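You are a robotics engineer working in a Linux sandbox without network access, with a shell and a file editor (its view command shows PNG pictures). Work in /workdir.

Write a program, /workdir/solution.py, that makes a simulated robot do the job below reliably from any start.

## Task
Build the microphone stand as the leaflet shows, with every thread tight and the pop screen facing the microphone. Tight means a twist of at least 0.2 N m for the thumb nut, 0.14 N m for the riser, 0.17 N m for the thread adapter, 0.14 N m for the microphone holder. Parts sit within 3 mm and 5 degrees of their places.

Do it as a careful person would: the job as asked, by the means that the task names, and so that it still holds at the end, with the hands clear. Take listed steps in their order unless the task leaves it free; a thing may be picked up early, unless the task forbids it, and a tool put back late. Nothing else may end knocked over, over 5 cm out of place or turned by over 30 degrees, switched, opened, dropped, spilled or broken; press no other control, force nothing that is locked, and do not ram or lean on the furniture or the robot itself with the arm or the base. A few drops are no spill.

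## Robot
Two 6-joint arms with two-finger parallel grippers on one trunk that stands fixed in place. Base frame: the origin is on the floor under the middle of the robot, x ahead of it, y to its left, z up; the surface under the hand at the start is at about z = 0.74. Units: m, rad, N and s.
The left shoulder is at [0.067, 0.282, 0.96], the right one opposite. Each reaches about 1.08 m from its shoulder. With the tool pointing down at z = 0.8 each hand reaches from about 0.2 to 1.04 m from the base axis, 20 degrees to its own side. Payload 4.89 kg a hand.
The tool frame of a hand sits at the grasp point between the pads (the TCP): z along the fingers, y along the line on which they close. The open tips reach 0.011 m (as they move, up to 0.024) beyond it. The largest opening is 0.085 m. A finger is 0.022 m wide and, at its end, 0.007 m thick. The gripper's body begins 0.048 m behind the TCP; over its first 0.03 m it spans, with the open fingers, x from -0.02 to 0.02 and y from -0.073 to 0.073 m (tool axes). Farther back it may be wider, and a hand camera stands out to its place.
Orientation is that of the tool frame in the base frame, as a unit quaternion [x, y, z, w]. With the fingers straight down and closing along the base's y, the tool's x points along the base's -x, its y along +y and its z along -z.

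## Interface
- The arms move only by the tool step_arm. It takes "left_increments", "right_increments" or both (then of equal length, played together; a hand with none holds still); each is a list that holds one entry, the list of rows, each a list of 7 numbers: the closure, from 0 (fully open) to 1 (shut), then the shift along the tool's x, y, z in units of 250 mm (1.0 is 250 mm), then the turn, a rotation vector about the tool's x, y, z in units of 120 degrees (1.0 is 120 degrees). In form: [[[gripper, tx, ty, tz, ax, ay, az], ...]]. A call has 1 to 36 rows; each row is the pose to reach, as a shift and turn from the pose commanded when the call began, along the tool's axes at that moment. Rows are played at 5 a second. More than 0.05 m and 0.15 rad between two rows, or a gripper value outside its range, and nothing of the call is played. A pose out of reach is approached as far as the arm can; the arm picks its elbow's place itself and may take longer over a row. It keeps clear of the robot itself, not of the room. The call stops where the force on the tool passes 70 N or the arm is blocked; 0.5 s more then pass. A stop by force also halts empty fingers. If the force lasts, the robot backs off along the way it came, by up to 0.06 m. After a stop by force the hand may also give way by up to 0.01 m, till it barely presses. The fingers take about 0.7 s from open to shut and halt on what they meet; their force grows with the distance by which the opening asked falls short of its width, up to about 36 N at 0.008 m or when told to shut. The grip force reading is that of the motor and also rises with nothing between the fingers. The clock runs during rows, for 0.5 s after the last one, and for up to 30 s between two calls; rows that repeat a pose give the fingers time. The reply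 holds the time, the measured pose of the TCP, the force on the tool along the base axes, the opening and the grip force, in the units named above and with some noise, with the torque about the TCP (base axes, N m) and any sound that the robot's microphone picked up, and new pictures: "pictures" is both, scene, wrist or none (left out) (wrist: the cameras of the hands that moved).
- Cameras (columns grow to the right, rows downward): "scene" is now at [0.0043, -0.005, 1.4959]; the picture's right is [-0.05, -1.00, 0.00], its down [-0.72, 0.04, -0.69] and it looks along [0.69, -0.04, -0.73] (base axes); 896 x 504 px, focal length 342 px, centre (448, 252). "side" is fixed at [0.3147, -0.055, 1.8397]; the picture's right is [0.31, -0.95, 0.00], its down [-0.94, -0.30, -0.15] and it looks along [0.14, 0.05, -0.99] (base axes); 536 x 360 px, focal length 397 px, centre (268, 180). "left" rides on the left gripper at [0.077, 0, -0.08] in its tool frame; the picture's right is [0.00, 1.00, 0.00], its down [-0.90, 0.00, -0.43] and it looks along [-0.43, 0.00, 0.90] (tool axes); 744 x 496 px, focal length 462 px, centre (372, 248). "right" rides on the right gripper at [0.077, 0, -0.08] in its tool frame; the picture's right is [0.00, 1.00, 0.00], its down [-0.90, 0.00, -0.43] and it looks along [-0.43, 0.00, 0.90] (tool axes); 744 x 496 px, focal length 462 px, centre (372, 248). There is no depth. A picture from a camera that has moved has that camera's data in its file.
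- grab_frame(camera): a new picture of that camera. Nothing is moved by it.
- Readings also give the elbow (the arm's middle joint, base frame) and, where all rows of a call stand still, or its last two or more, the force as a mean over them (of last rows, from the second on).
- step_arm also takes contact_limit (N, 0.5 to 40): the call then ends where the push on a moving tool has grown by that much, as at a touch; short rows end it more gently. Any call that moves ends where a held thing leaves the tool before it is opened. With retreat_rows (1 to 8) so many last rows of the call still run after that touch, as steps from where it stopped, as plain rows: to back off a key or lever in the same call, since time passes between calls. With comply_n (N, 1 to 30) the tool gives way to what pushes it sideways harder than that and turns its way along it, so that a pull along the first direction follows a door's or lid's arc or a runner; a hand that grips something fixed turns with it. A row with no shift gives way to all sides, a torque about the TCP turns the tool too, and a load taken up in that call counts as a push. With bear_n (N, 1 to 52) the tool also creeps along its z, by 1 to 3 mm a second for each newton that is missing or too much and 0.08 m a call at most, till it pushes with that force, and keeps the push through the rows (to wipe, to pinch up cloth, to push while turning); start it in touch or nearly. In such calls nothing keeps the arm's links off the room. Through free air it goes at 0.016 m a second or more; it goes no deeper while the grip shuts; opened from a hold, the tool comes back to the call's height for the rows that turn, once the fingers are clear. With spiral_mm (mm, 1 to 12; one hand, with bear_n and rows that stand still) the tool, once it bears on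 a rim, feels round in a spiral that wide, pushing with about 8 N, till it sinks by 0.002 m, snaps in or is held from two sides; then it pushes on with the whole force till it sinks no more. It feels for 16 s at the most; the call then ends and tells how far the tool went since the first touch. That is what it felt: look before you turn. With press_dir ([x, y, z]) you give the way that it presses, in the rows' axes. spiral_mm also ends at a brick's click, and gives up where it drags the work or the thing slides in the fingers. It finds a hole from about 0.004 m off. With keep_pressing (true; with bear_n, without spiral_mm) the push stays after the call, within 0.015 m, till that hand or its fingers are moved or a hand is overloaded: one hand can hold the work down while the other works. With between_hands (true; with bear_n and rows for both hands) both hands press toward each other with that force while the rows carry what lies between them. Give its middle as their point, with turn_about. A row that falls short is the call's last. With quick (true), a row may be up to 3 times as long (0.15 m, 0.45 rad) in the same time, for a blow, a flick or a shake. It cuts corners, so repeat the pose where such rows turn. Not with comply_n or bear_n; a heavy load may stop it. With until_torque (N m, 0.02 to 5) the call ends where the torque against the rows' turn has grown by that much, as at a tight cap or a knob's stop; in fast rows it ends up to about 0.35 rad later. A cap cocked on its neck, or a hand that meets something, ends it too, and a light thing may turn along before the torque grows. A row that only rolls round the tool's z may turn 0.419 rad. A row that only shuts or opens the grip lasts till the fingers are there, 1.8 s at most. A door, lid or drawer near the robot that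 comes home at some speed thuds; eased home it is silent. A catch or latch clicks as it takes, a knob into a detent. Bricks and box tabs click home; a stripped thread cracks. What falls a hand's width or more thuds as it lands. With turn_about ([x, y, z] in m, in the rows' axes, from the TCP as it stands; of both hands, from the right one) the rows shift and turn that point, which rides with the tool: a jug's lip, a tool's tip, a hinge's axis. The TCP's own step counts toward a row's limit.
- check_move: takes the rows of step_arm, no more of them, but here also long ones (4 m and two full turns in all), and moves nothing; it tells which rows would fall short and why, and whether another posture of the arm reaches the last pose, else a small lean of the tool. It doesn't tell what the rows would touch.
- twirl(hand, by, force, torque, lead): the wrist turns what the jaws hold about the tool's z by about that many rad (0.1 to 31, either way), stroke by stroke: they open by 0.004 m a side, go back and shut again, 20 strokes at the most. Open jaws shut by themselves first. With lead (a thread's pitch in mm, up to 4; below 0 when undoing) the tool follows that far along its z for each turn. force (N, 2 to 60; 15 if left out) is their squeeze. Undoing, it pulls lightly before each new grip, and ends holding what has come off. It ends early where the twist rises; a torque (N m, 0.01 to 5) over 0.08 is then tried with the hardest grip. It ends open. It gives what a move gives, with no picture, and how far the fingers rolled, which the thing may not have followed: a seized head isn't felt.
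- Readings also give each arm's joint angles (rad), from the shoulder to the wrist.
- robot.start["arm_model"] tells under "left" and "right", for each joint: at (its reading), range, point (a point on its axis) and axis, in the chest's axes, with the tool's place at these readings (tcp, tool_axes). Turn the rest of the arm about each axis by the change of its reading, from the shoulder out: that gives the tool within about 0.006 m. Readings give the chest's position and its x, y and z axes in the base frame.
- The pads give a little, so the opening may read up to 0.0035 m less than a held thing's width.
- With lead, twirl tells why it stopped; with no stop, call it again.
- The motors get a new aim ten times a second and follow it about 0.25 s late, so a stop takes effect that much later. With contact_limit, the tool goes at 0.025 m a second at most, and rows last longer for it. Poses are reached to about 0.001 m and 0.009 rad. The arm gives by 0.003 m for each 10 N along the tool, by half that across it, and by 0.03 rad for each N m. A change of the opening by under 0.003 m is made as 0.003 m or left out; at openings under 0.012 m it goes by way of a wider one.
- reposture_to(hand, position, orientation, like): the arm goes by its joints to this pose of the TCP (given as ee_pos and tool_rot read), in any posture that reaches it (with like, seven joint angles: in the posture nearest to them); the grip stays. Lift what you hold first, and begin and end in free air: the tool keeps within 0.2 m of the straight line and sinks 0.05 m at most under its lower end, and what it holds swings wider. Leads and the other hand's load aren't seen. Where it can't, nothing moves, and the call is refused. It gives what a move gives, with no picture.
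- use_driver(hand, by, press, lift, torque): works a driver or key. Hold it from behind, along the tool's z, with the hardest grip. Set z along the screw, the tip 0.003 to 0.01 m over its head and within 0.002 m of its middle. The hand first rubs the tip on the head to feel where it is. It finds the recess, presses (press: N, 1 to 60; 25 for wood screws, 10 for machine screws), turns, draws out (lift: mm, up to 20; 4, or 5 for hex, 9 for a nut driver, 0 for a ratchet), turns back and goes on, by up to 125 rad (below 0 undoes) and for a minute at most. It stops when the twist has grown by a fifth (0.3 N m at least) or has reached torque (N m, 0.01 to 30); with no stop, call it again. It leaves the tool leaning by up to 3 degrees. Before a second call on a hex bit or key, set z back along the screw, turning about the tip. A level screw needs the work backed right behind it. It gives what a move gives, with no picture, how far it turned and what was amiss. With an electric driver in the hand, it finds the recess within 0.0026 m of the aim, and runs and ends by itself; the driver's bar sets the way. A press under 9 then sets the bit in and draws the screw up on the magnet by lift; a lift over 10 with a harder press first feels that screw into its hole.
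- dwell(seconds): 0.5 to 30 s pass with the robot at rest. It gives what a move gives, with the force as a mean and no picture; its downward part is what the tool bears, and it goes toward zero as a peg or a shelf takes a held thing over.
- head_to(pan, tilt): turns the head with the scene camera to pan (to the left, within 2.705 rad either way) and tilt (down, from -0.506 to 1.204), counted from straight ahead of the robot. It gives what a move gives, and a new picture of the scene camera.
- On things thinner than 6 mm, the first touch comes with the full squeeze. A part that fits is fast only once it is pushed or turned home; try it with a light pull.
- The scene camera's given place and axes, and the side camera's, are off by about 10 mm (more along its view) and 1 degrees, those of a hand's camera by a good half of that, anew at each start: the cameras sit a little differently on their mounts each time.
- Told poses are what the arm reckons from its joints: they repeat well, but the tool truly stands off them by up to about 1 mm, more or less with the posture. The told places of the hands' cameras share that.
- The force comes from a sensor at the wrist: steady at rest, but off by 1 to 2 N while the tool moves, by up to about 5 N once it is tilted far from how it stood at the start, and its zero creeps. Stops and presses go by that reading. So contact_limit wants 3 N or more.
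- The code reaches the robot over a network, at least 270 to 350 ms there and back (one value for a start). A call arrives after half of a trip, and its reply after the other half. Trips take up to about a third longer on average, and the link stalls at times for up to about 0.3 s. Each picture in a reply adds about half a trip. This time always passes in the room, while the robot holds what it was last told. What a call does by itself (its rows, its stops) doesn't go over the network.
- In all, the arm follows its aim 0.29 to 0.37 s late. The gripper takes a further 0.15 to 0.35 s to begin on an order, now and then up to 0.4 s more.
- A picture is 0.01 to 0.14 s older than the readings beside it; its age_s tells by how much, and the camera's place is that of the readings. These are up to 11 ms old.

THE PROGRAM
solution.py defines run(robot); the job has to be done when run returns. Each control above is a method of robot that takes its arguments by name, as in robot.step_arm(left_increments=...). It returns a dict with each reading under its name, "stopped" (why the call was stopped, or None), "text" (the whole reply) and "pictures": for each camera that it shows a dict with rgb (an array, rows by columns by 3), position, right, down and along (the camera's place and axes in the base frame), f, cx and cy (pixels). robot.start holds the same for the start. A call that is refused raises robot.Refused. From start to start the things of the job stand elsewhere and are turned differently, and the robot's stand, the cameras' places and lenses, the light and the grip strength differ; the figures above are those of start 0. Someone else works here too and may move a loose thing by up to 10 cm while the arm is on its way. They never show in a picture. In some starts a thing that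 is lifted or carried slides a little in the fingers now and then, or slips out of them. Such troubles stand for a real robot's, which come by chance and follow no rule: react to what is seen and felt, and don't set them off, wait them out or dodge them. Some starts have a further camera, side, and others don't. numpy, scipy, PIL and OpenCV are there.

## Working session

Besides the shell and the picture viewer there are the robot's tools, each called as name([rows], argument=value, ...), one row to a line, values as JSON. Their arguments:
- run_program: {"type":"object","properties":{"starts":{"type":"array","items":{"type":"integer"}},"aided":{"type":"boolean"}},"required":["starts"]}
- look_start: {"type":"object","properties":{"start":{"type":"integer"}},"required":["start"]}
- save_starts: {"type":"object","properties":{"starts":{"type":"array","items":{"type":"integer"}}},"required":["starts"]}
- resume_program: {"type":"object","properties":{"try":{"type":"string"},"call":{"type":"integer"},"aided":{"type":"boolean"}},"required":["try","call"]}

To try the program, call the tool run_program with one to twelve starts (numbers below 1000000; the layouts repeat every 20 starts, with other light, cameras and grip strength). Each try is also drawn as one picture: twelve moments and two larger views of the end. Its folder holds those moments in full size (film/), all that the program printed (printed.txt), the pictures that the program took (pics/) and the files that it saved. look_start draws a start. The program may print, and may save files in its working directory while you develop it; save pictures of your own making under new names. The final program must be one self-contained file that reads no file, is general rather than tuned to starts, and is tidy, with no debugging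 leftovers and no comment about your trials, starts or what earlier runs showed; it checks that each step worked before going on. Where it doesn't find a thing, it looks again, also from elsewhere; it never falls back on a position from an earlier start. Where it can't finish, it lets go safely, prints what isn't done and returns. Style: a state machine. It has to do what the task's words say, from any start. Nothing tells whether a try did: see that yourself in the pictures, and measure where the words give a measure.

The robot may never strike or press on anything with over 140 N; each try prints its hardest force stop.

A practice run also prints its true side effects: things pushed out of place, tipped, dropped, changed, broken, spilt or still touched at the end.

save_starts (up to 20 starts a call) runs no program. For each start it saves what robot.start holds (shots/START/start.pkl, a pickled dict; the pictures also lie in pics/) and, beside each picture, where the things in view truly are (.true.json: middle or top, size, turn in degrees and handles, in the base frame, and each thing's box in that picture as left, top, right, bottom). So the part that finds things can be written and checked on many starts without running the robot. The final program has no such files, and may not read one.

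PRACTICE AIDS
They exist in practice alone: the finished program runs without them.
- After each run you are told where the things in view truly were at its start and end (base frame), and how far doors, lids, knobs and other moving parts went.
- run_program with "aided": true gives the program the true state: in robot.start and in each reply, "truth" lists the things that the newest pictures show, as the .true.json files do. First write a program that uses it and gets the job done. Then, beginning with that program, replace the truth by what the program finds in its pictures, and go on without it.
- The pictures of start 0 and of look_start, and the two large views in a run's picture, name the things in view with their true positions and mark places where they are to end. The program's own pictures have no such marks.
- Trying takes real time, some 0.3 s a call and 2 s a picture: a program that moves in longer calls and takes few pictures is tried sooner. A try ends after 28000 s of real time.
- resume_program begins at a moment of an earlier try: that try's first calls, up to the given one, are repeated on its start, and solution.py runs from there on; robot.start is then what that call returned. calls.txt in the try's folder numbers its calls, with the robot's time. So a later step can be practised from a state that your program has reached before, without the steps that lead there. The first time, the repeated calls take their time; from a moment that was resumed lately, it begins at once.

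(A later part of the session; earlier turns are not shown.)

run_program(starts=[60,61,62,63,64,65,66,67,68,69,70,71])

```text
start 60: the program ran to its end; ended at 2368 s after 448 calls; force stops 0; side effects: none; picture: runs/020_start60/film.png
truly, at the start (base frame, m): stand base middle [0.563, -0.035, 0.771], turned -10.0 degrees; three-armed plate middle [0.712, 0.166, 0.763], turned 179.0 degrees; rubber bush middle [0.581, 0.205, 0.755], turned -2.0 degrees; rubber bush middle [0.592, 0.316, 0.755], turned 163.0 degrees; load washer middle [0.51, 0.255, 0.758], turned -90.0 degrees; rubber bush middle [0.603, 0.136, 0.755], turned 28.0 degrees; rubber bush middle [0.561, 0.164, 0.755], turned -166.0 degrees; load washer middle [0.565, 0.255, 0.758], turned -90.0 degrees; rubber bush middle [0.666, 0.244, 0.755], turned 80.0 degrees; rubber bush middle [0.527, 0.371, 0.75], turned -173.0 degrees; load washer middle [0.62, 0.255, 0.758], turned -90.0 degrees; blue collar middle [0.518, -0.279, 0.758], turned -90.0 degrees; grey microphone middle [0.502, -0.38, 0.798], turned 1.0 degrees; blue windscreen middle [0.721, -0.333, 0.771], turned -173.0 degrees; pop screen middle [0.698, -0.25, 0.865], turned -90.0 degrees; thumb nut middle [0.675, 0.316, 0.756], turned -91.0 degrees
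truly, at the end (base frame, m): stand base middle [0.563, -0.035, 0.771], turned -10.0 degrees; three-armed plate middle [0.55, -0.04, 0.786], turned 110.0 degrees; rubber bush middle [0.512, -0.054, 0.766], turned -13.0 degrees; rubber bush middle [0.572, 0.018, 0.766], turned 62.0 degrees; load washer middle [0.572, 0.018, 0.792], turned 168.0 degrees; rubber bush middle [0.604, -0.07, 0.766], turned 166.0 degrees; rubber bush middle [0.572, 0.018, 0.784], turned 46.0 degrees; load washer middle [0.511, -0.054, 0.792], turned 89.0 degrees; rubber bush middle [0.604, -0.069, 0.784], turned -111.0 degrees; rubber bush middle [0.512, -0.054, 0.784], turned 16.0 degrees; load washer middle [0.604, -0.07, 0.792], turned 4.0 degrees; blue collar middle [0.563, -0.035, 0.833], turned -75.0 degrees; grey microphone middle [0.562, -0.035, 0.917], turned 36.0 degrees; blue windscreen middle [0.562, -0.035, 0.959], turned -137.0 degrees; pop screen middle [0.553, -0.094, 0.876], turned -9.0 degrees; thumb nut middle [0.604, -0.07, 0.801], turned 25.0 degrees
mount: forced drop of the bush
mount: forced drop of the washer
mount: forced drop of the nut
pick: the fingers met something on their way to the pop screen
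the stand is built

start 61: the program ran to its end; ended at 2378 s after 377 calls; force stops 0; side effects: none; picture: runs/020_start61/film.png
truly, at the start (base frame, m): stand base middle [0.708, -0.035, 0.771], turned -162.0 degrees; three-armed plate middle [0.807, 0.261, 0.766], turned 177.0 degrees; rubber bush middle [0.558, 0.133, 0.755], turned -90.0 degrees; rubber bush middle [0.671, 0.203, 0.755], turned 88.0 degrees; load washer middle [0.558, 0.253, 0.758], turned -90.0 degrees; rubber bush middle [0.63, 0.195, 0.755], turned 51.0 degrees; rubber bush middle [0.702, 0.317, 0.755], turned -122.0 degrees; load washer middle [0.613, 0.254, 0.758], turned -90.0 degrees; rubber bush middle [0.691, 0.388, 0.746], turned -73.0 degrees; rubber bush middle [0.72, 0.134, 0.755], turned -136.0 degrees; load washer middle [0.668, 0.254, 0.758], turned -90.0 degrees; blue collar middle [0.57, -0.28, 0.758], turned -90.0 degrees; grey microphone middle [0.645, -0.28, 0.798], turned -90.0 degrees; blue windscreen middle [0.601, -0.373, 0.771], turned -130.0 degrees; pop screen middle [0.75, -0.25, 0.865], turned -90.0 degrees; thumb nut middle [0.559, 0.174, 0.757], turned -162.0 degrees
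truly, at the end (base frame, m): stand base middle [0.708, -0.035, 0.771], turned -162.0 degrees; three-armed plate middle [0.713, -0.048, 0.786], turned -162.0 degrees; rubber bush middle [0.745, 0.005, 0.766], turned -160.0 degrees; rubber bush middle [0.725, -0.086, 0.784], turned 117.0 degrees; load washer middle [0.656, -0.024, 0.792], turned -98.0 degrees; rubber bush middle [0.656, -0.023, 0.784], turned 39.0 degrees; rubber bush middle [0.725, -0.086, 0.766], turned -13.0 degrees; load washer middle [0.725, -0.086, 0.792], turned 3.0 degrees; rubber bush middle [0.745, 0.005, 0.784], turned 3.0 degrees; rubber bush middle [0.656, -0.023, 0.766], turned -148.0 degrees; load washer middle [0.745, 0.005, 0.792], turned 129.0 degrees; blue collar middle [0.659, 0.016, 0.762], turned -76.0 degrees; grey microphone middle [0.645, -0.28, 0.798], turned -90.0 degrees; blue windscreen middle [0.601, -0.373, 0.771], turned -130.0 degrees; pop screen middle [0.75, -0.25, 0.865], turned -90.0 degrees; thumb nut middle [0.725, -0.086, 0.801], turned 3.0 degrees
mount: forced drop of the bush
mount: forced drop of the washer
mount: forced drop of the collar
choose: there is no clear way to grip a collar
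choose: there is no clear way to grip a collar
choose: there is no clear way to grip a collar
choose: there is no clear way to grip a collar
choose: there is no clear way to grip a collar
choose: there is no clear way to grip a collar
choose: there is no clear way to grip a collar
choose: there is no clear way to grip a collar
choose: there is no clear way to grip a collar
choose: there is no clear way to grip a collar
choose: there is no clear way to grip a collar
not mounted: collar, adapter, holder, microphone, windscreen, pop screen

start 62: the program ran to its end; ended at 2822 s after 518 calls; force stops 0; side effects: none; picture: runs/020_start62/film.png
truly, at the start (base frame, m): stand base middle [0.635, -0.028, 0.771], turned 97.0 degrees; three-armed plate middle [0.714, 0.207, 0.768], turned -79.0 degrees; rubber bush middle [0.51, 0.135, 0.755], turned -90.0 degrees; rubber bush middle [0.506, 0.368, 0.751], turned 99.0 degrees; load washer middle [0.51, 0.255, 0.758], turned -90.0 degrees; rubber bush middle [0.55, 0.158, 0.755], turned -34.0 degrees; rubber bush middle [0.609, 0.297, 0.755], turned 153.0 degrees; load washer middle [0.565, 0.255, 0.758], turned -90.0 degrees; rubber bush middle [0.62, 0.135, 0.755], turned -90.0 degrees; rubber bush middle [0.554, 0.329, 0.755], turned -56.0 degrees; load washer middle [0.62, 0.255, 0.758], turned -90.0 degrees; blue collar middle [0.527, -0.293, 0.758], turned -88.0 degrees; grey microphone middle [0.602, -0.29, 0.798], turned -88.0 degrees; blue windscreen middle [0.577, -0.375, 0.771], turned -55.0 degrees; pop screen middle [0.706, -0.257, 0.865], turned -88.0 degrees; thumb nut middle [0.58, 0.39, 0.747], turned -36.0 degrees
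truly, at the end (base frame, m): stand base middle [0.665, 0.083, 0.775], turned 66.0 degrees; three-armed plate middle [0.667, 0.069, 0.789], turned -175.0 degrees; rubber bush middle [0.616, 0.106, 0.771], turned -90.0 degrees; rubber bush middle [0.67, 0.029, 0.784], turned -156.0 degrees; load washer middle [0.671, 0.029, 0.792], turned -67.0 degrees; rubber bush middle [0.671, 0.03, 0.767], turned 86.0 degrees; rubber bush middle [0.709, 0.114, 0.789], turned -55.0 degrees; load washer middle [0.71, 0.114, 0.796], turned -163.0 degrees; rubber bush middle [0.709, 0.115, 0.771], turned 141.0 degrees; rubber bush middle [0.616, 0.105, 0.789], turned -51.0 degrees; load washer middle [0.616, 0.105, 0.797], turned -132.0 degrees; blue collar middle [0.666, 0.081, 0.836], turned -105.0 degrees; grey microphone middle [0.666, 0.076, 0.92], turned -100.0 degrees; blue windscreen middle [0.667, 0.073, 0.962], turned -100.0 degrees; pop screen middle [0.544, 0.143, 0.93], turned 144.0 degrees; thumb nut middle [0.709, 0.113, 0.806], turned -174.0 degrees
mount: forced drop of the bush
mount: forced drop of the washer
mount: forced drop of the nut
mount: the right arm fell short of its goal
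mount: the pop screen has slipped out of the fingers
no pop screen is to be seen
not mounted: pop screen

start 63: the program ran to its end; ended at 2388 s after 420 calls; force stops 0; side effects: none; picture: runs/020_start63/film.png
truly, at the start (base frame, m): stand base middle [0.59, 0.056, 0.771], turned 83.0 degrees; three-armed plate middle [0.636, 0.241, 0.763], turned 66.0 degrees; rubber bush middle [0.46, 0.235, 0.755], turned -90.0 degrees; rubber bush middle [0.46, 0.29, 0.755], turned -90.0 degrees; load washer middle [0.46, 0.355, 0.758], turned -90.0 degrees; rubber bush middle [0.515, 0.235, 0.755], turned -90.0 degrees; rubber bush middle [0.521, 0.309, 0.755], turned 18.0 degrees; load washer middle [0.515, 0.355, 0.758], turned -90.0 degrees; rubber bush middle [0.643, 0.453, 0.755], turned -93.0 degrees; rubber bush middle [0.454, 0.487, 0.746], turned -91.0 degrees; load washer middle [0.57, 0.355, 0.758], turned -90.0 degrees; blue collar middle [0.47, -0.18, 0.758], turned -90.0 degrees; grey microphone middle [0.479, -0.271, 0.798], turned -98.0 degrees; blue windscreen middle [0.569, -0.28, 0.771], turned 88.0 degrees; pop screen middle [0.65, -0.15, 0.865], turned -90.0 degrees; thumb nut middle [0.526, 0.407, 0.756], turned -54.0 degrees
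truly, at the end (base frame, m): stand base middle [0.59, 0.057, 0.771], turned 82.0 degrees; three-armed plate middle [0.576, 0.058, 0.786], turned 82.0 degrees; rubber bush middle [0.623, 0.099, 0.766], turned 158.0 degrees; rubber bush middle [0.536, 0.064, 0.766], turned -98.0 degrees; load washer middle [0.536, 0.063, 0.792], turned -156.0 degrees; rubber bush middle [0.611, 0.007, 0.766], turned 23.0 degrees; rubber bush middle [0.622, 0.1, 0.784], turned -5.0 degrees; load washer middle [0.611, 0.007, 0.792], turned -42.0 degrees; rubber bush middle [0.61, 0.006, 0.784], turned 19.0 degrees; rubber bush middle [0.536, 0.063, 0.784], turned -156.0 degrees; load washer middle [0.622, 0.099, 0.792], turned 129.0 degrees; blue collar middle [0.589, 0.056, 0.832], turned -75.0 degrees; grey microphone middle [0.59, 0.057, 0.917], turned -77.0 degrees; blue windscreen middle [0.59, 0.057, 0.959], turned 126.0 degrees; pop screen middle [0.649, 0.049, 0.876], turned -98.0 degrees; thumb nut middle [0.622, 0.099, 0.801], turned -29.0 degrees
mount: forced drop of the bush
mount: forced drop of the nut
mount: forced drop of the collar
the stand is built

start 64: the program ran to its end; ended at 1331 s after 213 calls; force stops 0; side effects: none; picture: runs/020_start64/film.png
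truly, at the start (base frame, m): stand base middle [0.645, -0.023, 0.771], turned 105.0 degrees; three-armed plate middle [0.811, 0.2, 0.763], turned -79.0 degrees; rubber bush middle [0.639, 0.339, 0.755], turned -100.0 degrees; rubber bush middle [0.659, 0.388, 0.746], turned 73.0 degrees; load washer middle [0.61, 0.255, 0.758], turned -90.0 degrees; rubber bush middle [0.704, 0.304, 0.755], turned -55.0 degrees; rubber bush middle [0.649, 0.175, 0.755], turned -126.0 degrees; load washer middle [0.665, 0.255, 0.758], turned -90.0 degrees; rubber bush middle [0.72, 0.135, 0.755], turned -90.0 degrees; rubber bush middle [0.72, 0.19, 0.755], turned -90.0 degrees; load washer middle [0.72, 0.255, 0.758], turned -90.0 degrees; blue collar middle [0.628, -0.287, 0.758], turned -92.0 degrees; grey microphone middle [0.597, -0.369, 0.798], turned -122.0 degrees; blue windscreen middle [0.662, -0.362, 0.771], turned 91.0 degrees; pop screen middle [0.809, -0.263, 0.865], turned -92.0 degrees; thumb nut middle [0.6, 0.203, 0.756], turned -99.0 degrees
truly, at the end (base frame, m): stand base middle [0.645, -0.023, 0.771], turned 105.0 degrees; three-armed plate middle [0.655, -0.033, 0.786], turned -136.0 degrees; rubber bush middle [0.593, -0.037, 0.784], turned -174.0 degrees; rubber bush middle [0.683, -0.061, 0.784], turned 131.0 degrees; load washer middle [0.659, 0.029, 0.792], turned 158.0 degrees; rubber bush middle [0.683, -0.062, 0.766], turned 163.0 degrees; rubber bush middle [0.66, 0.029, 0.784], turned 114.0 degrees; load washer middle [0.681, -0.015, 0.762], turned -59.0 degrees; rubber bush middle [0.593, -0.037, 0.766], turned -75.0 degrees; rubber bush middle [0.659, 0.029, 0.766], turned 179.0 degrees; load washer middle [0.593, -0.037, 0.792], turned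 -95.0 degrees; blue collar middle [0.628, -0.287, 0.758], turned -92.0 degrees; grey microphone middle [0.597, -0.369, 0.798], turned -122.0 degrees; blue windscreen middle [0.662, -0.362, 0.771], turned 91.0 degrees; pop screen middle [0.809, -0.263, 0.865], turned -92.0 degrees; thumb nut middle [0.6, 0.203, 0.756], turned -99.0 degrees
mount: forced drop of the bush
mount: forced drop of the washer
choose: there is no clear way to grip a washer
choose: there is no clear way to grip a washer
choose: there is no clear way to grip a washer
choose: there is no clear way to grip a washer
choose: there is no clear way to grip a washer
choose: there is no clear way to grip a washer
choose: there is no clear way to grip a washer
choose: there is no clear way to grip a washer
choose: there is no clear way to grip a washer
choose: there is no clear way to grip a washer
choose: there is no clear way to grip a washer
choose: there is no clear way to grip a washer
choose: there is no clear way to grip a washer
choose: there is no clear way to grip a washer
not mounted: washer, nut, nut, nut, riser, collar, adapter, holder, microphone, windscreen, pop screen

start 65: the program ran to its end; ended at 2434 s after 473 calls; force stops 0; side effects: none; picture: runs/020_start65/film.png
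truly, at the start (base frame, m): stand base middle [0.573, -0.004, 0.771], turned -10.0 degrees; three-armed plate middle [0.772, 0.251, 0.769], turned 9.0 degrees; rubber bush middle [0.62, 0.415, 0.75], turned -21.0 degrees; rubber bush middle [0.554, 0.238, 0.755], turned -92.0 degrees; load washer middle [0.557, 0.303, 0.758], turned -92.0 degrees; rubber bush middle [0.607, 0.181, 0.755], turned -92.0 degrees; rubber bush middle [0.609, 0.236, 0.755], turned -92.0 degrees; load washer middle [0.612, 0.301, 0.758], turned -92.0 degrees; rubber bush middle [0.677, 0.209, 0.755], turned 90.0 degrees; rubber bush middle [0.668, 0.255, 0.755], turned 80.0 degrees; load washer middle [0.667, 0.299, 0.758], turned -92.0 degrees; blue collar middle [0.571, -0.234, 0.758], turned -86.0 degrees; grey microphone middle [0.646, -0.23, 0.798], turned -86.0 degrees; blue windscreen middle [0.743, -0.345, 0.768], turned -24.0 degrees; pop screen middle [0.749, -0.193, 0.865], turned -86.0 degrees; thumb nut middle [0.569, 0.439, 0.747], turned -103.0 degrees
truly, at the end (base frame, m): stand base middle [0.573, -0.004, 0.771], turned -10.0 degrees; three-armed plate middle [0.575, 0.01, 0.786], turned -9.0 degrees; rubber bush middle [0.522, -0.023, 0.784], turned 45.0 degrees; rubber bush middle [0.581, 0.05, 0.766], turned -176.0 degrees; load washer middle [0.523, -0.022, 0.792], turned -150.0 degrees; rubber bush middle [0.615, -0.038, 0.766], turned 49.0 degrees; rubber bush middle [0.522, -0.023, 0.766], turned -71.0 degrees; load washer middle [0.582, 0.049, 0.792], turned 135.0 degrees; rubber bush middle [0.614, -0.038, 0.784], turned 143.0 degrees; rubber bush middle [0.582, 0.05, 0.784], turned -51.0 degrees; load washer middle [0.615, -0.038, 0.792], turned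 77.0 degrees; blue collar middle [0.573, -0.004, 0.832], turned -68.0 degrees; grey microphone middle [0.573, -0.004, 0.917], turned -68.0 degrees; blue windscreen middle [0.573, -0.004, 0.959], turned 82.0 degrees; pop screen middle [0.563, -0.063, 0.876], turned -10.0 degrees; thumb nut middle [0.582, 0.049, 0.801], turned 170.0 degrees
pick: the fingers didn't close on the bush
mount: the bush has slipped out of the fingers
mount: forced drop of the bush
mount: forced drop of the washer
mount: the washer has slipped out of the fingers
mount: forced drop of the riser
the stand is built

start 66: the program ran to its end; ended at 1557 s after 247 calls; force stops 0; side effects: none; picture: runs/020_start66/film.png
truly, at the start (base frame, m): stand base middle [0.657, -0.034, 0.771], turned -101.0 degrees; three-armed plate middle [0.798, 0.23, 0.77], turned -90.0 degrees; rubber bush middle [0.734, 0.144, 0.755], turned -19.0 degrees; rubber bush middle [0.61, 0.19, 0.755], turned -90.0 degrees; load washer middle [0.61, 0.255, 0.758], turned -90.0 degrees; rubber bush middle [0.665, 0.135, 0.755], turned -90.0 degrees; rubber bush middle [0.762, 0.33, 0.755], turned 21.0 degrees; load washer middle [0.665, 0.255, 0.758], turned -90.0 degrees; rubber bush middle [0.676, 0.18, 0.755], turned 58.0 degrees; rubber bush middle [0.72, 0.19, 0.755], turned -90.0 degrees; load washer middle [0.72, 0.255, 0.758], turned -90.0 degrees; blue collar middle [0.617, -0.301, 0.758], turned -87.0 degrees; grey microphone middle [0.668, -0.384, 0.798], turned 144.0 degrees; blue windscreen middle [0.777, -0.368, 0.771], turned 144.0 degrees; pop screen middle [0.796, -0.261, 0.865], turned -87.0 degrees; thumb nut middle [0.642, 0.382, 0.747], turned -84.0 degrees
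truly, at the end (base frame, m): stand base middle [0.657, -0.034, 0.771], turned -101.0 degrees; three-armed plate middle [0.67, -0.036, 0.786], turned -101.0 degrees; rubber bush middle [0.639, 0.018, 0.784], turned 126.0 degrees; rubber bush middle [0.64, 0.017, 0.766], turned 169.0 degrees; load washer middle [0.621, -0.074, 0.792], turned -103.0 degrees; rubber bush middle [0.621, -0.074, 0.766], turned -70.0 degrees; rubber bush middle [0.71, -0.044, 0.784], turned 143.0 degrees; load washer middle [0.621, -0.021, 0.762], turned 73.0 degrees; rubber bush middle [0.71, -0.044, 0.766], turned -87.0 degrees; rubber bush middle [0.621, -0.074, 0.784], turned -29.0 degrees; load washer middle [0.71, -0.044, 0.792], turned 93.0 degrees; blue collar middle [0.617, -0.301, 0.758], turned -87.0 degrees; grey microphone middle [0.668, -0.384, 0.798], turned 144.0 degrees; blue windscreen middle [0.777, -0.368, 0.771], turned 144.0 degrees; pop screen middle [0.796, -0.261, 0.865], turned -87.0 degrees; thumb nut middle [0.642, 0.382, 0.747], turned -84.0 degrees
mount: forced drop of the bush
mount: forced drop of the washer
choose: there is no clear way to grip a washer
choose: there is no clear way to grip a washer
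choose: there is no clear way to grip a washer
choose: there is no clear way to grip a washer
choose: there is no clear way to grip a washer
choose: there is no clear way to grip a washer
choose: there is no clear way to grip a washer
choose: there is no clear way to grip a washer
choose: there is no clear way to grip a washer
choose: there is no clear way to grip a washer
choose: there is no clear way to grip a washer
choose: there is no clear way to grip a washer
choose: there is no clear way to grip a washer
choose: there is no clear way to grip a washer
not mounted: washer, nut, nut, nut, riser, collar, adapter, holder, microphone, windscreen, pop screen

start 67: the program ran to its end; ended at 2283 s after 349 calls; force stops 0; side effects: none; picture: runs/020_start67/film.png
truly, at the start (base frame, m): stand base middle [0.572, -0.049, 0.771], turned -19.0 degrees; three-armed plate middle [0.626, 0.203, 0.763], turned -77.0 degrees; rubber bush middle [0.41, 0.135, 0.755], turned -90.0 degrees; rubber bush middle [0.41, 0.19, 0.755], turned -90.0 degrees; load washer middle [0.41, 0.255, 0.758], turned -90.0 degrees; rubber bush middle [0.577, 0.326, 0.755], turned -99.0 degrees; rubber bush middle [0.504, 0.213, 0.755], turned -81.0 degrees; load washer middle [0.465, 0.255, 0.758], turned -90.0 degrees; rubber bush middle [0.52, 0.135, 0.755], turned -90.0 degrees; rubber bush middle [0.448, 0.309, 0.755], turned -145.0 degrees; load washer middle [0.52, 0.255, 0.758], turned -90.0 degrees; blue collar middle [0.411, -0.294, 0.758], turned -91.0 degrees; grey microphone middle [0.539, -0.328, 0.798], turned -32.0 degrees; blue windscreen middle [0.459, -0.385, 0.771], turned -125.0 degrees; pop screen middle [0.591, -0.268, 0.865], turned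 -91.0 degrees; thumb nut middle [0.41, 0.376, 0.747], turned 153.0 degrees
truly, at the end (base frame, m): stand base middle [0.571, -0.049, 0.771], turned -19.0 degrees; three-armed plate middle [0.58, -0.059, 0.786], turned -139.0 degrees; rubber bush middle [0.607, -0.09, 0.766], turned 55.0 degrees; rubber bush middle [0.589, 0.002, 0.766], turned 178.0 degrees; load washer middle [0.589, 0.001, 0.792], turned 147.0 degrees; rubber bush middle [0.607, -0.09, 0.784], turned 18.0 degrees; rubber bush middle [0.518, -0.06, 0.784], turned -79.0 degrees; load washer middle [0.607, -0.091, 0.792], turned 8.0 degrees; rubber bush middle [0.519, -0.06, 0.766], turned -65.0 degrees; rubber bush middle [0.589, 0.001, 0.784], turned 88.0 degrees; load washer middle [0.518, -0.06, 0.792], turned -107.0 degrees; blue collar middle [0.557, -0.082, 0.762], turned -75.0 degrees; grey microphone middle [0.539, -0.328, 0.798], turned -32.0 degrees; blue windscreen middle [0.459, -0.385, 0.771], turned -125.0 degrees; pop screen middle [0.591, -0.268, 0.865], turned -91.0 degrees; thumb nut middle [0.589, 0.002, 0.801], turned 36.0 degrees
mount: forced drop of the bush
mount: forced drop of the washer
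mount: forced drop of the collar
choose: there is no clear way to grip a collar
choose: there is no clear way to grip a collar
choose: there is no clear way to grip a collar
choose: there is no clear way to grip a collar
choose: there is no clear way to grip a collar
choose: there is no clear way to grip a collar
choose: there is no clear way to grip a collar
choose: there is no clear way to grip a collar
choose: there is no clear way to grip a collar
choose: there is no clear way to grip a collar
choose: there is no clear way to grip a collar
choose: there is no clear way to grip a collar
not mounted: collar, adapter, holder, microphone, windscreen, pop screen

start 68: the program ran to its end; ended at 2274 s after 442 calls; force stops 0; side effects: none; picture: runs/020_start68/film.png
truly, at the start (base frame, m): stand base middle [0.5, 0.01, 0.771], turned 90.0 degrees; three-armed plate middle [0.717, 0.319, 0.76], turned -19.0 degrees; rubber bush middle [0.46, 0.185, 0.755], turned -90.0 degrees; rubber bush middle [0.615, 0.284, 0.755], turned -148.0 degrees; load washer middle [0.46, 0.305, 0.758], turned -90.0 degrees; rubber bush middle [0.561, 0.437, 0.746], turned -141.0 degrees; rubber bush middle [0.515, 0.24, 0.755], turned -90.0 degrees; load washer middle [0.515, 0.305, 0.758], turned -90.0 degrees; rubber bush middle [0.57, 0.185, 0.755], turned -90.0 degrees; rubber bush middle [0.57, 0.24, 0.755], turned -90.0 degrees; load washer middle [0.57, 0.305, 0.758], turned -90.0 degrees; blue collar middle [0.476, -0.232, 0.758], turned -87.0 degrees; grey microphone middle [0.521, -0.298, 0.798], turned -115.0 degrees; blue windscreen middle [0.591, -0.327, 0.771], turned 28.0 degrees; pop screen middle [0.654, -0.194, 0.865], turned -87.0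 degrees; thumb nut middle [0.46, 0.37, 0.756], turned -90.0 degrees
truly, at the end (base frame, m): stand base middle [0.5, 0.011, 0.771], turned 90.0 degrees; three-armed plate middle [0.506, 0.023, 0.786], turned -30.0 degrees; rubber bush middle [0.527, -0.036, 0.766], turned 54.0 degrees; rubber bush middle [0.446, 0.01, 0.766], turned -155.0 degrees; load washer middle [0.445, 0.01, 0.792], turned -109.0 degrees; rubber bush middle [0.527, -0.037, 0.784], turned -97.0 degrees; rubber bush middle [0.446, 0.011, 0.784], turned -121.0 degrees; load washer middle [0.527, 0.058, 0.792], turned -18.0 degrees; rubber bush middle [0.526, 0.057, 0.766], turned 173.0 degrees; rubber bush middle [0.527, 0.057, 0.784], turned 166.0 degrees; load washer middle [0.527, -0.036, 0.792], turned -3.0 degrees; blue collar middle [0.5, 0.011, 0.832], turned -62.0 degrees; grey microphone middle [0.5, 0.011, 0.917], turned -85.0 degrees; blue windscreen middle [0.5, 0.011, 0.959], turned 58.0 degrees; pop screen middle [0.559, 0.011, 0.876], turned -90.0 degrees; thumb nut middle [0.527, 0.057, 0.801], turned -137.0 degrees
mount: forced drop of the bush
mount: forced drop of the washer
mount: forced drop of the nut
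the stand is built

start 69: the program ran to its end; ended at 1913 s after 324 calls; force stops 0; side effects: none; picture: runs/020_start69/film.png
truly, at the start (base frame, m): stand base middle [0.721, -0.032, 0.771], turned 17.0 degrees; three-armed plate middle [0.899, 0.23, 0.77], turned -90.0 degrees; rubber bush middle [0.874, 0.386, 0.746], turned -170.0 degrees; rubber bush middle [0.75, 0.152, 0.755], turned -25.0 degrees; load washer middle [0.71, 0.255, 0.758], turned -90.0 degrees; rubber bush middle [0.877, 0.324, 0.755], turned 89.0 degrees; rubber bush middle [0.753, 0.202, 0.755], turned -56.0 degrees; load washer middle [0.765, 0.255, 0.758], turned -90.0 degrees; rubber bush middle [0.863, 0.134, 0.755], turned 126.0 degrees; rubber bush middle [0.815, 0.211, 0.755], turned 88.0 degrees; load washer middle [0.82, 0.255, 0.758], turned -90.0 degrees; blue collar middle [0.72, -0.28, 0.758], turned -90.0 degrees; grey microphone middle [0.795, -0.28, 0.798], turned -90.0 degrees; blue windscreen middle [0.912, -0.349, 0.771], turned -81.0 degrees; pop screen middle [0.9, -0.25, 0.865], turned -90.0 degrees; thumb nut middle [0.8, 0.383, 0.747], turned 144.0 degrees
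truly, at the end (base frame, m): stand base middle [0.721, -0.032, 0.771], turned 16.0 degrees; three-armed plate middle [0.734, -0.035, 0.786], turned -104.0 degrees; rubber bush middle [0.684, -0.071, 0.784], turned 161.0 degrees; rubber bush middle [0.774, -0.044, 0.784], turned -79.0 degrees; load washer middle [0.706, 0.02, 0.792], turned -166.0 degrees; rubber bush middle [0.773, -0.044, 0.766], turned -105.0 degrees; rubber bush middle [0.683, -0.071, 0.766], turned 21.0 degrees; load washer middle [0.684, -0.07, 0.792], turned -87.0 degrees; rubber bush middle [0.705, 0.02, 0.766], turned 81.0 degrees; rubber bush middle [0.705, 0.02, 0.784], turned 73.0 degrees; load washer middle [0.773, -0.044, 0.792], turned 88.0 degrees; blue collar middle [0.734, -0.068, 0.77], turned -73.0 degrees; grey microphone middle [0.795, -0.28, 0.798], turned -90.0 degrees; blue windscreen middle [0.912, -0.349, 0.771], turned -81.0 degrees; pop screen middle [0.9, -0.25, 0.865], turned -90.0 degrees; thumb nut middle [0.705, 0.02, 0.801], turned 40.0 degrees
mount: forced drop of the bush
mount: forced drop of the nut
mount: forced drop of the collar
choose: there is no clear way to grip a collar
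choose: there is no clear way to grip a collar
choose: there is no clear way to grip a collar
choose: there is no clear way to grip a collar
choose: there is no clear way to grip a collar
choose: there is no clear way to grip a collar
choose: there is no clear way to grip a collar
choose: there is no clear way to grip a collar
choose: there is no clear way to grip a collar
choose: there is no clear way to grip a collar
choose: there is no clear way to grip a collar
choose: there is no clear way to grip a collar
not mounted: collar, adapter, holder, microphone, windscreen, pop screen

start 70: the program ran to its end; ended at 2324 s after 428 calls; force stops 0; side effects: none; picture: runs/020_start70/film.png
truly, at the start (base frame, m): stand base middle [0.561, -0.035, 0.771], turned 125.0 degrees; three-armed plate middle [0.699, 0.23, 0.77], turned -90.0 degrees; rubber bush middle [0.503, 0.155, 0.755], turned -171.0 degrees; rubber bush middle [0.582, 0.195, 0.755], turned -102.0 degrees; load washer middle [0.51, 0.255, 0.758], turned -90.0 degrees; rubber bush middle [0.565, 0.135, 0.755], turned -90.0 degrees; rubber bush middle [0.673, 0.14, 0.755], turned -163.0 degrees; load washer middle [0.565, 0.255, 0.758], turned -90.0 degrees; rubber bush middle [0.62, 0.135, 0.755], turned -90.0 degrees; rubber bush middle [0.551, 0.325, 0.755], turned -178.0 degrees; load washer middle [0.62, 0.255, 0.758], turned -90.0 degrees; blue collar middle [0.512, -0.306, 0.758], turned -86.0 degrees; grey microphone middle [0.67, -0.363, 0.798], turned 101.0 degrees; blue windscreen middle [0.59, -0.395, 0.771], turned 39.0 degrees; pop screen middle [0.69, -0.263, 0.865], turned -86.0 degrees; thumb nut middle [0.554, 0.372, 0.749], turned 72.0 degrees
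truly, at the end (base frame, m): stand base middle [0.561, -0.035, 0.771], turned 124.0 degrees; three-armed plate middle [0.573, -0.041, 0.786], turned -116.0 degrees; rubber bush middle [0.61, -0.058, 0.784], turned 58.0 degrees; rubber bush middle [0.517, -0.065, 0.784], turned -77.0 degrees; load washer middle [0.517, -0.065, 0.792], turned -41.0 degrees; rubber bush middle [0.516, -0.065, 0.766], turned -42.0 degrees; rubber bush middle [0.61, -0.058, 0.766], turned 156.0 degrees; load washer middle [0.609, -0.058, 0.792], turned 112.0 degrees; rubber bush middle [0.557, 0.019, 0.766], turned -155.0 degrees; rubber bush middle [0.557, 0.019, 0.784], turned 99.0 degrees; load washer middle [0.557, 0.018, 0.792], turned -144.0 degrees; blue collar middle [0.561, -0.035, 0.832], turned -55.0 degrees; grey microphone middle [0.561, -0.035, 0.917], turned 135.0 degrees; blue windscreen middle [0.561, -0.035, 0.959], turned 74.0 degrees; pop screen middle [0.61, -0.001, 0.876], turned -55.0 degrees; thumb nut middle [0.61, -0.058, 0.801], turned -91.0 degrees
mount: forced drop of the bush
mount: forced drop of the washer
mount: forced drop of the adapter
the stand is built

start 71: the program ran to its end; ended at 2034 s after 393 calls; force stops 0; side effects: none; picture: runs/020_start71/film.png
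truly, at the start (base frame, m): stand base middle [0.695, -0.012, 0.771], turned -7.0 degrees; three-armed plate middle [0.803, 0.274, 0.763], turned 93.0 degrees; rubber bush middle [0.56, 0.135, 0.755], turned -90.0 degrees; rubber bush middle [0.702, 0.137, 0.755], turned -79.0 degrees; load washer middle [0.56, 0.255, 0.758], turned -90.0 degrees; rubber bush middle [0.641, 0.324, 0.755], turned 141.0 degrees; rubber bush middle [0.687, 0.204, 0.755], turned -176.0 degrees; load washer middle [0.615, 0.255, 0.758], turned -90.0 degrees; rubber bush middle [0.572, 0.386, 0.746], turned -44.0 degrees; rubber bush middle [0.654, 0.146, 0.755], turned -85.0 degrees; load washer middle [0.67, 0.255, 0.758], turned -90.0 degrees; blue collar middle [0.577, -0.276, 0.758], turned -92.0 degrees; grey microphone middle [0.748, -0.326, 0.798], turned -85.0 degrees; blue windscreen middle [0.686, -0.402, 0.768], turned 68.0 degrees; pop screen middle [0.758, -0.252, 0.865], turned -92.0 degrees; thumb nut middle [0.56, 0.32, 0.756], turned -90.0 degrees
truly, at the end (base frame, m): stand base middle [0.694, -0.012, 0.771], turned -7.0 degrees; three-armed plate middle [0.682, -0.017, 0.786], turned 113.0 degrees; rubber bush middle [0.645, -0.034, 0.766], turned -52.0 degrees; rubber bush middle [0.738, -0.045, 0.766], turned 62.0 degrees; load washer middle [0.701, 0.042, 0.792], turned 142.0 degrees; rubber bush middle [0.701, 0.041, 0.766], turned 47.0 degrees; rubber bush middle [0.645, -0.033, 0.784], turned 84.0 degrees; load washer middle [0.738, -0.044, 0.792], turned -23.0 degrees; rubber bush middle [0.701, 0.042, 0.784], turned 165.0 degrees; rubber bush middle [0.737, -0.045, 0.784], turned 98.0 degrees; load washer middle [0.645, -0.034, 0.792], turned 40.0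 degrees; blue collar middle [0.577, -0.276, 0.758], turned -92.0 degrees; grey microphone middle [0.748, -0.326, 0.798], turned -85.0 degrees; blue windscreen middle [0.686, -0.402, 0.768], turned 68.0 degrees; pop screen middle [0.758, -0.252, 0.865], turned -92.0 degrees; thumb nut middle [0.738, -0.044, 0.801], turned 19.0 degrees
mount: forced drop of the bush
mount: forced drop of the washer
mount: forced drop of the riser
no riser is to be seen
not mounted: riser, collar, adapter, holder, microphone, windscreen, pop screen
```

```bash
cd /workdir && ls runs/020_start62 && tail -70 runs/020_start62/log.txt | cut -c1-220
```

```text
calls.pkl
calls.txt
film
film.png
log.txt
moments.pkl
pics
printed.txt
solution.py
times.txt
   seated [ 0.2 -0.1  0.8] m 0.76 tone 0.91 col [ 0.6 -0.2]
#446 t2437 PICK r 18:windscreen 
   plan win:S0@0.578,-0.375/91 cost 0.0 lean 0 roll -0.0 open 59 tip 12.0 
   loose True [ 0.7 -0.3  0. ] 0.0 m 0.8 of 0.91 tone 0.96
   grip 45.0 49.7 19.2 [ 0.1 -0.   0.3] [ 0.7  0.6 -2.2]
   feel False [-0.  -0.1  0.2] [ 0.9  0.  -2.9] gap 50
#452 t2456 MOUNT r 18:windscreen 
   base True  [ 0.2  0.1 -0.3] -0.23 m 0.89
   load [-0.1  0.  -0.2] tilt [ 0.  0. -0.] m 0.69  at [-0.   0.  33.2] 
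   feel False [ 0.1 -0.1 -0.5] [ 0.4  0.4 -2.2] gap 50
   feel False [-0.3 -0.1  0.4] [ 0.8  0.3 -2. ] gap 50
#456 t2471 VERIFY r 18:windscreen 
   base True  [ 0.  -0.2  0.2] -0.06 m 0.89
   seated [0.1 0.1 1. ] m 0.88 tone 0.9 col [ 0.5 -0.1]
#457 t2473 PICK r 19:pop screen 
   plan pop:2@0.709,-0.256/83 cost 0.5 lean 2 roll -1.6 open 20 tip 210.0 
   loose True [-0.  -0.2  0.2] 0.11 m 0.8 of 0.83 tone 0.83
   grip -1.5 5.9 32.7 [-0.2 -0.3 -0.1] [-0.1 -0.1 -2.3]
   feel False [ 0.1 -0.1  0.2] [ 0.9  0.1 -8.4] gap 6
#463 t2491 MOUNT r 19:pop screen 
!! #464 TROUBLE in mount: the right arm fell short of its goal
#464 t2495 RECOVER r 19:pop screen try 2
   feel False [  0.2  -3.2 -15.7] [ 0.6 -2.5 -9.3] gap 6
   grip -1.5 5.9 32.8 [  0.2  -3.2 -15.6] [ 0.5 -2.9 -9.1]
#466 t2500 MOUNT r 19:pop screen try 2
   base False  [0. 0. 0.] 0.0 m 0.27
   note #468 stopped in row 28 (right hand): the held thing left the tool; the commanded pose is now the measured one
!! #468 TROUBLE in mount: the pop screen has slipped out of the fingers
#468 t2509 RECOVER r 19:pop screen try 3
#470 t2514 SEARCH r 19:pop screen try 3
   base False  [0. 0. 0.] 0.0 m 0.05
   base False search [0. 0. 0.] 0.0 m 0.06
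   survey 0.66,0.08 3 new  | gone pop:0@0.657,0.081/90 | missing {'pop screen': 1}
#475 t2530 SEARCH r 19:pop screen try 3
   base False  [0. 0. 0.] 0.0 m 0.0
   base True search [ 31.8 113.3   0.8] -30.19 m 0.75
   survey 0.62,-0.29 3 new  | gone  | missing {'pop screen': 1}
#479 t2580 SEARCH r 19:pop screen try 3
   base False  [0. 0. 0.] 0.0 m 0.29
   base False search [0. 0. 0.] 0.0 m 0.29
   survey 0.67,0.08 3 new  | gone  | missing {'pop screen': 1}
#482 t2600 SEARCH r 19:pop screen try 3
   base False  [0. 0. 0.] 0.0 m 0.2
   base False search [0. 0. 0.] 0.0 m 0.2
   survey 0.62,0.23 3 new  | gone  | missing {'pop screen': 1}
#486 t2640 SEARCH l 19:pop screen try 3
   survey 0.62,-0.29 3 new  | gone  | missing {'pop screen': 1}
#490 t2666 SEARCH r 19:pop screen try 3
   base True  [ 0.4 -0.7  0. ] -0.56 m 0.71
   survey 0.54,-0.17 3 new  | gone  | missing {'pop screen': 1}
#494 t2687 SEARCH r 19:pop screen try 3
   survey 0.54,-0.47 3 new  | gone  | missing {'pop screen': 1}
#497 t2706 SEARCH r 19:pop screen try 3
   base False  [0. 0. 0.] 0.0 m 0.27
   base False search [0. 0. 0.] 0.0 m 0.27
   survey 0.54,0.13 3 new  | gone  | missing {'pop screen': 1}
#501 t2726 SEARCH l 19:pop screen try 3
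   base True  [-1.9  0.   0.1] -0.01 m 0.77
   survey 1.03,-0.17 3 new  | gone  | missing {'pop screen': 1}
#505 t2749 SEARCH r 19:pop screen try 3
   survey 1.03,-0.47 2 new  | gone  | missing {'pop screen': 1}
#507 t2763 SEARCH r 19:pop screen try 3
   base True  [1.4 1.1 1.3] -0.78 m 0.56
   survey 1.03,0.13 3 new  | gone  | missing {'pop screen': 1}
#511 t2784 SEARCH l 19:pop screen try 3
   survey 0.54,0.43 3 new  | gone  | missing {'pop screen': 1}
#515 t2805 SEARCH l 19:pop screen try 3
   survey 1.03,0.43 2 new  | gone  | missing {'pop screen': 1}
#517 t2816 FINISH l 19:pop screen try 3
END t2822 19
```

View /workdir/runs/020_start62/film.png

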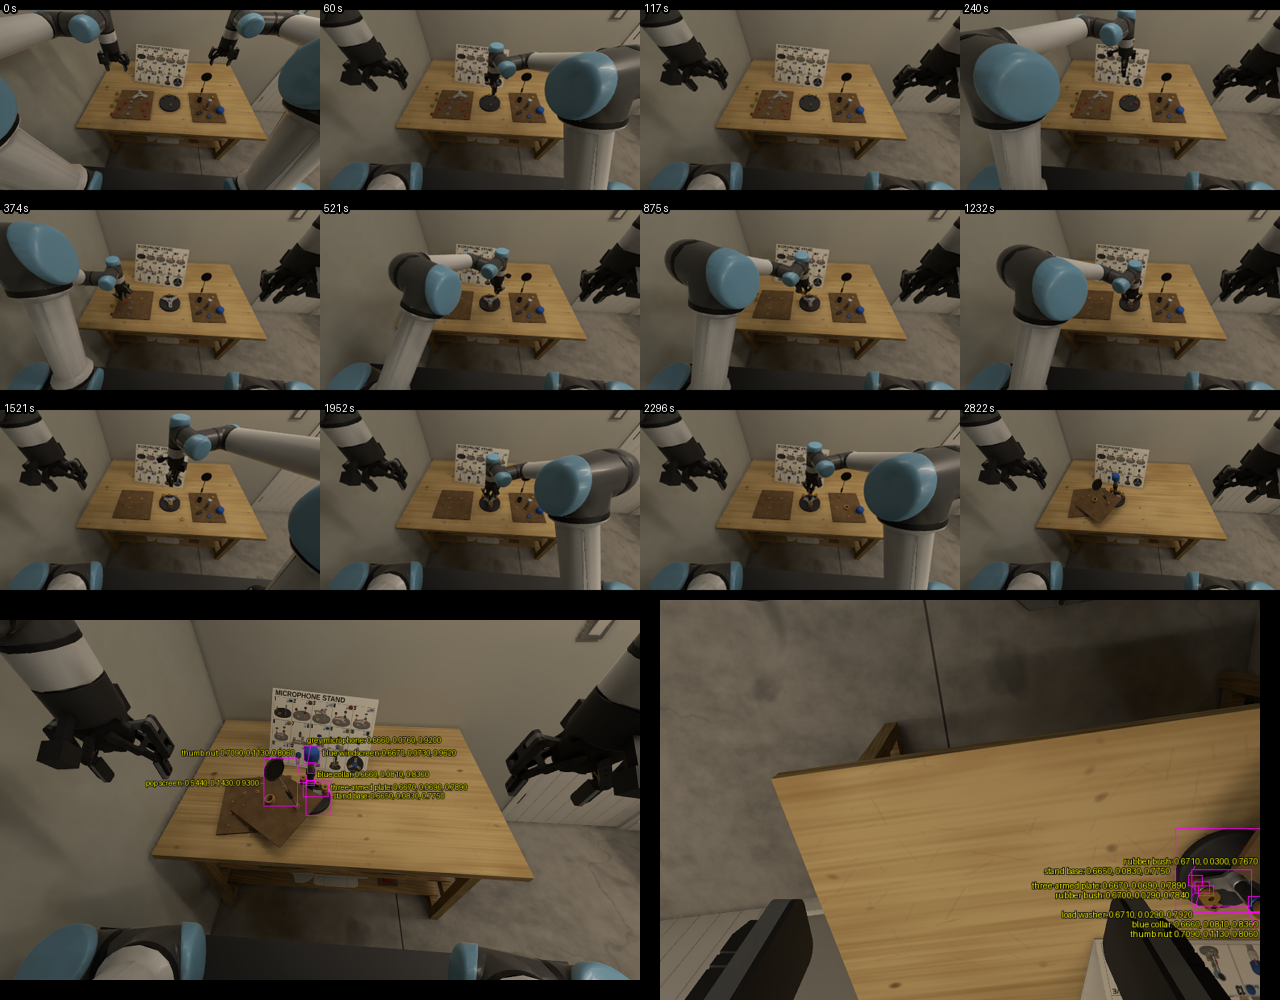

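```bash
cd /workdir && cat src/e_arms.py
```

```text
# ------------------------------------------------------------------------------------------------
# The arms
# ------------------------------------------------------------------------------------------------

ROLL_LIMIT = 2.85
ROW_TURN = 0.13
FIRST_TURN = 2.9  # by which a thread is started before the fingers let go of it
TWIST = 15 * DEG  # to either side, by which a ring is eased over the tip of a stud
TWIST_DEPTH = 8 * MM


class Trouble(Exception):
    """A move or a step didn't go as planned."""


class Linkage:
    """Where an arm's links are for a pose of its tool, with the elbow up and the wrist above the hand."""

    def __init__(self, model, chest, side):
        points = np.array(model["point"]) + chest
        self.side, self.shoulder = side, points[0]
        across = np.array(model["axis"][1])
        self.upper = norm(np.cross(points[3] - points[1], across))
        self.fore = norm(np.cross(points[4] - points[3], across))
        self.offset = abs((points[5] - points[0]) @ across)
        self.wrist = norm(points[5] - points[4])
        self.neck = abs((points[6] - points[5]) @ model["axis"][5])
        self.hand = abs((np.array(model["tcp"]) + chest - points[5]) @ model["axis"][6])

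    def wrist_axes(self, position, pointing):
        """The wrist's centre, the elbow's axis and the direction from which the hand's roll is counted."""
        centre = position - pointing * self.hand
        out = centre - self.shoulder
        azimuth = heading(out) + self.side * np.arcsin(self.offset / max(norm(out[:2]), self.offset))
        across = level(azimuth + np.pi / 2)
        return centre, across, unit(np.cross(pointing, across))

    def roll(self, tool):
        zero = self.wrist_axes(tool.p, tool.z)[2]
        return np.arctan2(np.cross(zero, -tool.R[:, 0]) @ tool.z, zero @ -tool.R[:, 0])

    def tool(self, position, pointing, roll):
        x = -turn(pointing * roll) @ self.wrist_axes(position, pointing)[2]
        return Pose(position, np.c_[x, np.cross(pointing, x), pointing])

    def links(self, tool):
        """The arm as capsules (end, end, radius) from the hand up, or None where it can't take the pose."""
        centre, across, zero = self.wrist_axes(tool.p, tool.z)
        outward = across * self.side
        second = centre - zero * self.neck
        first = second + outward * self.wrist
        line = first - self.shoulder - outward * (self.wrist - self.offset)
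        span = norm(line)
        if not 0.24 < span < 0.992 * (self.upper + self.fore) or abs(tool.z @ across) > 0.9:
            return None
        along = (span ** 2 + self.upper ** 2 - self.fore ** 2) / (2 * span)
        elbow = self.shoulder + unit(line) * along + np.cross(unit(line), across) * np.sqrt(self.upper ** 2 - along ** 2)
        return [(tool.p - tool.z * 0.18, centre - tool.z * 0.025, 0.052),
                (centre, second - zero * 0.025, 0.052),
                (second, first + outward * 0.04, 0.056),
                (first, elbow, 0.054),
                (elbow + outward * 0.01, elbow - outward * 0.16, 0.068),
                (elbow - outward * self.offset, self.shoulder - outward * self.offset, 0.066)]

    def raised(self, tool, height):
        """The pose straight above this one, as near to that height as the arm reaches."""
        for z in np.arange(height, tool.p[2], -0.01):
            if self.links(Pose([*tool.p[:2], z], tool.R)):
                return Pose([*tool.p[:2], z], tool.R)
        return tool

    def hull(self, tool):
        """Points on the surface of the arm and of its open hand."""
        ways = unit(np.array([way for way in product((-1.0, 0, 1), repeat=3) if any(way)]))
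        rings = [centre + ways * radius for a, b, radius in self.links(tool)
                 for centre in np.linspace(a, b, 2 + int(norm(b - a) / 0.06))]
        return np.concatenate(rings + [tool.to_world(box_corners(gripper_boxes(FULL_OPENING)).reshape(-1, 3))])

    def between(self, start, goal, shares):
        """Poses on the straight way from start to goal, rolling the way that the wrist allows."""
        rolls = self.roll(start), self.roll(goal)
        return [self.tool(start.p + (goal.p - start.p) * s, unit(start.z + (goal.z - start.z) * s),
                          rolls[0] + (rolls[1] - rolls[0]) * s) for s in shares]

    def distance(self, start, goal):
        """The shift and the turn on the way from start to goal."""
        poses = self.between(start, goal, np.linspace(0, 1, 5))
        return norm(goal.p - start.p), sum(angle_from(a, b) for a, b in zip(poses, poses[1:]))

    def paced(self, start, goal, pace):
        """Poses from start to goal, eased at both ends, and at most pace and one row's turn apart."""
        shares = np.linspace(0, 1, 25)
        poses = self.between(start, goal, shares)
        progress = np.cumsum([0] + [max(norm(b.p - a.p) / pace, angle_from(a, b) / ROW_TURN)
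                                    for a, b in zip(poses, poses[1:])])
        count = int(np.ceil(1.3 * progress[-1])) + (norm(goal.p - start.p) > 2 * MM or angle_from(start, goal) > 0.01)
        time = np.arange(1, count + 1) / max(count, 1)
        eased = time - 0.3 * np.sin(2 * np.pi * time) / (2 * np.pi)
        return self.between(start, goal, np.interp(eased * progress[-1], progress, shares))


class Arm:
    """One arm with its gripper and camera."""

    ROWS_PER_CALL = 34

    def __init__(self, robot, name):
        self.robot, self.name = robot, name
        side = 1 if name == "left" else -1
        self.linkage = Linkage(robot.start["arm_model"][name], np.array(robot.start["chest position"]), side)
        self.park = self.linkage.tool(np.array([0.3, 0.32 * side, 1.2]), -UP, 0.0)
        self.keep_out = np.zeros((0, 3))  # the other arm in its park
        self.camera = Camera()
        self.reply = robot.start
        self.bias = np.zeros(3)  # of the position read, from the one that goes with the pictures
        self.aim = self.pose
        self.opening = self.gap
        self.load = None  # the part held, in the tool frame
        self.part = None  # how it is held

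    def reading(self, name):
        return self.reply[f"{self.name}_{name}"]

    @property
    def pose(self):
        return Pose(self.reading("ee_pos") - self.bias, Rotation.from_quat(self.reading("tool_rot")).as_matrix())

    @property
    def gap(self):
        return self.reading("finger_gap")

    def holds(self):
        """Whether the fingers, told to close, have halted on the part."""
        return self.opening + MM < self.gap and -4.5 < self.gap / MM - self.part.width < 2

    def call(self, control, **arguments):
        try:
            self.reply = getattr(self.robot, control)(**arguments)
        except self.robot.Refused as refusal:
            raise Trouble(f"the {self.name} arm refused a move: {refusal}") from refusal
        return self.reply["stopped"]

    def play(self, poses, pictures="none", **options):
        """Plays one call of rows; returns why it was stopped, if it was."""
        closure = float(np.clip(1 - self.opening / FULL_OPENING, 0, 1))
        steps = [self.aim.inverse() @ pose for pose in poses]
        rows = [[closure, *(step.p / 0.25).tolist(), *(turn_vector(step.R) / (120 * DEG)).tolist()] for step in steps]
        stopped = self.call("step_arm", pictures=pictures, **{f"{self.name}_increments": [rows]}, **options)
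        self.aim = self.pose if stopped else poses[-1]
        if self.load and not self.holds():
            raise Trouble(f"the {self.load.kind} has slipped out of the fingers")
        return stopped

    def follow(self, waypoints, pace, repeats, picture=False, **options):
        """Plays eased straight moves whose longest step is pace; returns why they were stopped, if they were."""
        legs = zip([self.aim, *waypoints], waypoints)
        rows = [pose for start, goal in legs for pose in self.linkage.paced(start, goal, pace)]
        rows += [waypoints[-1]] * repeats
        stopped = None
        while rows and not stopped:
            turns = np.cumsum([angle_from(a, b) for a, b in zip([self.aim] + rows, rows)])
            count = min(self.ROWS_PER_CALL, int(np.searchsorted(turns, 2.9)))
            batch, rows = rows[:count], rows[count:]
            stopped = self.play(batch, "wrist" if picture and not rows else "none", **options)
        return stopped

    def travel(self, *waypoints, pace=0.044, picture=False):
        """Moves through free air."""
        stopped = self.follow(waypoints, pace, 2 if picture else 1, picture)
        if stopped:
            raise Trouble(f"the {self.name} arm was stopped: {stopped}")
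        shift, angle = norm(self.pose.p - self.aim.p), angle_from(self.aim, self.pose)
        if shift > 2.5 * MM or angle > 0.015:
            self.aim = self.pose
            if shift > 15 * MM or angle > 0.06:
                raise Trouble(f"the {self.name} arm fell short of its goal")

    def feel(self, *waypoints, limit=5.0, pace=4 * MM):
        """Moves slowly; returns whether it stopped at a touch."""
        return bool(self.follow(waypoints, pace, 1, contact_limit=limit))

    def trim(self):
        """Each move ends a little off its aim, so the truth lies between the last picture's pose and this one."""
        self.aim = self.linkage.between(self.aim, self.pose, [0.5])[0]

    def touch_down(self):
        """Rests the finger tips lightly on the floor just below them, or they would ride over a flat part."""
        if self.feel(self.aim.shifted(-UP * 4 * MM), limit=4, pace=1.5 * MM):
            self.play([self.aim.shifted(-UP * 0.7 * MM)] * 2)

    def grip(self, opening):
        self.opening = float(np.clip(opening, 0, FULL_OPENING))
        self.play([self.aim] * 3)

    def squeeze(self):
        self.grip((self.part.width - self.part.squeeze) * MM)

    def release(self, play):
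        """Lets go of the load, opening this much wider than it is."""
        self.load = None
        self.grip(self.part.width * MM + play)

    def rub(self, poses, force):
        """Plays level rows while bearing down with this force."""
        self.play(poses, bear_n=max(force + self.reading("force")[2], 1.0), press_dir=(-self.aim.R[2]).tolist())
        self.aim = Pose([*self.aim.p[:2], self.pose.p[2]], self.aim.R)

    def seek(self, radius):
        """Bears down lightly and circles, so that the foot of the load can sink into a hole nearby."""
        start, foot = self.aim, (self.aim @ self.load.pose).p
        rows = [start.turned(turn(UP * 0.05 * np.sin(5 * np.pi * s)), foot).shifted(level(8 * np.pi * s) * radius * s)
                for s in np.linspace(0, 1, 33)]
        self.rub(rows + [start] * 2, 2.0)

    def twist_down(self, start):
        """Sinks slowly from this pose, turning the load to and fro so that its hole can't catch on a stud's tip."""
        axis, angles = (start @ self.load.pose).p, np.tile([1, 2, 1, 0, -1, -2, -1, 0], 2) * TWIST / 2
        depths = np.linspace(0, TWIST_DEPTH, len(angles))
        rows = [start.turned(turn(UP * angle), axis).shifted(-UP * depth) for angle, depth in zip(angles, depths)]
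        self.play(self.linkage.paced(self.aim, start, 3 * MM) + rows, contact_limit=12)

    def screw(self, axis, angle):
        """Turns the hand clockwise about an upright axis, bearing on it lightly and following a thread."""
        start = self.aim.shifted(-UP * 0.5 * MM)
        angles = np.r_[np.linspace(0, angle, int(angle / 0.12) + 2), angle]
        lead = -UP * self.part.pitch * MM / (2 * np.pi)
        self.play([start.turned(turn(-UP * a), axis).shifted(lead * a) for a in angles], until_torque=0.1)

    def is_held_down(self):
        """Tries a light pull."""
        start, height = self.aim, self.pose.p[2]
        self.play([start.shifted(UP * 2 * MM)] * 3)
        rise = self.pose.p[2] - height
        self.play([start])
        return rise < 0.8 * MM

    def twirl(self):
        """Screws on, stroke by stroke; returns how far the fingers rolled and whether the torque was reached."""
        stopped = self.call("twirl", hand=self.name, by=20.0, lead=self.part.pitch, torque=self.part.torque)
        self.aim, self.opening = self.pose, self.gap
        return self.reply["fingers rolled"], "torque asked" in (stopped or "")

    def view(self):
        """The picture that came with the last move, or else a new one; the hand must be at rest in free air."""
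        if self.name not in (self.reply.get("pictures") or {}):
            self.play([self.aim] * 2, "wrist")
        view = View(self.reply["pictures"][self.name], self.camera, self.gap)
        self.bias, self.aim = self.reading("ee_pos") - view.tool.p, view.tool
        return view
```

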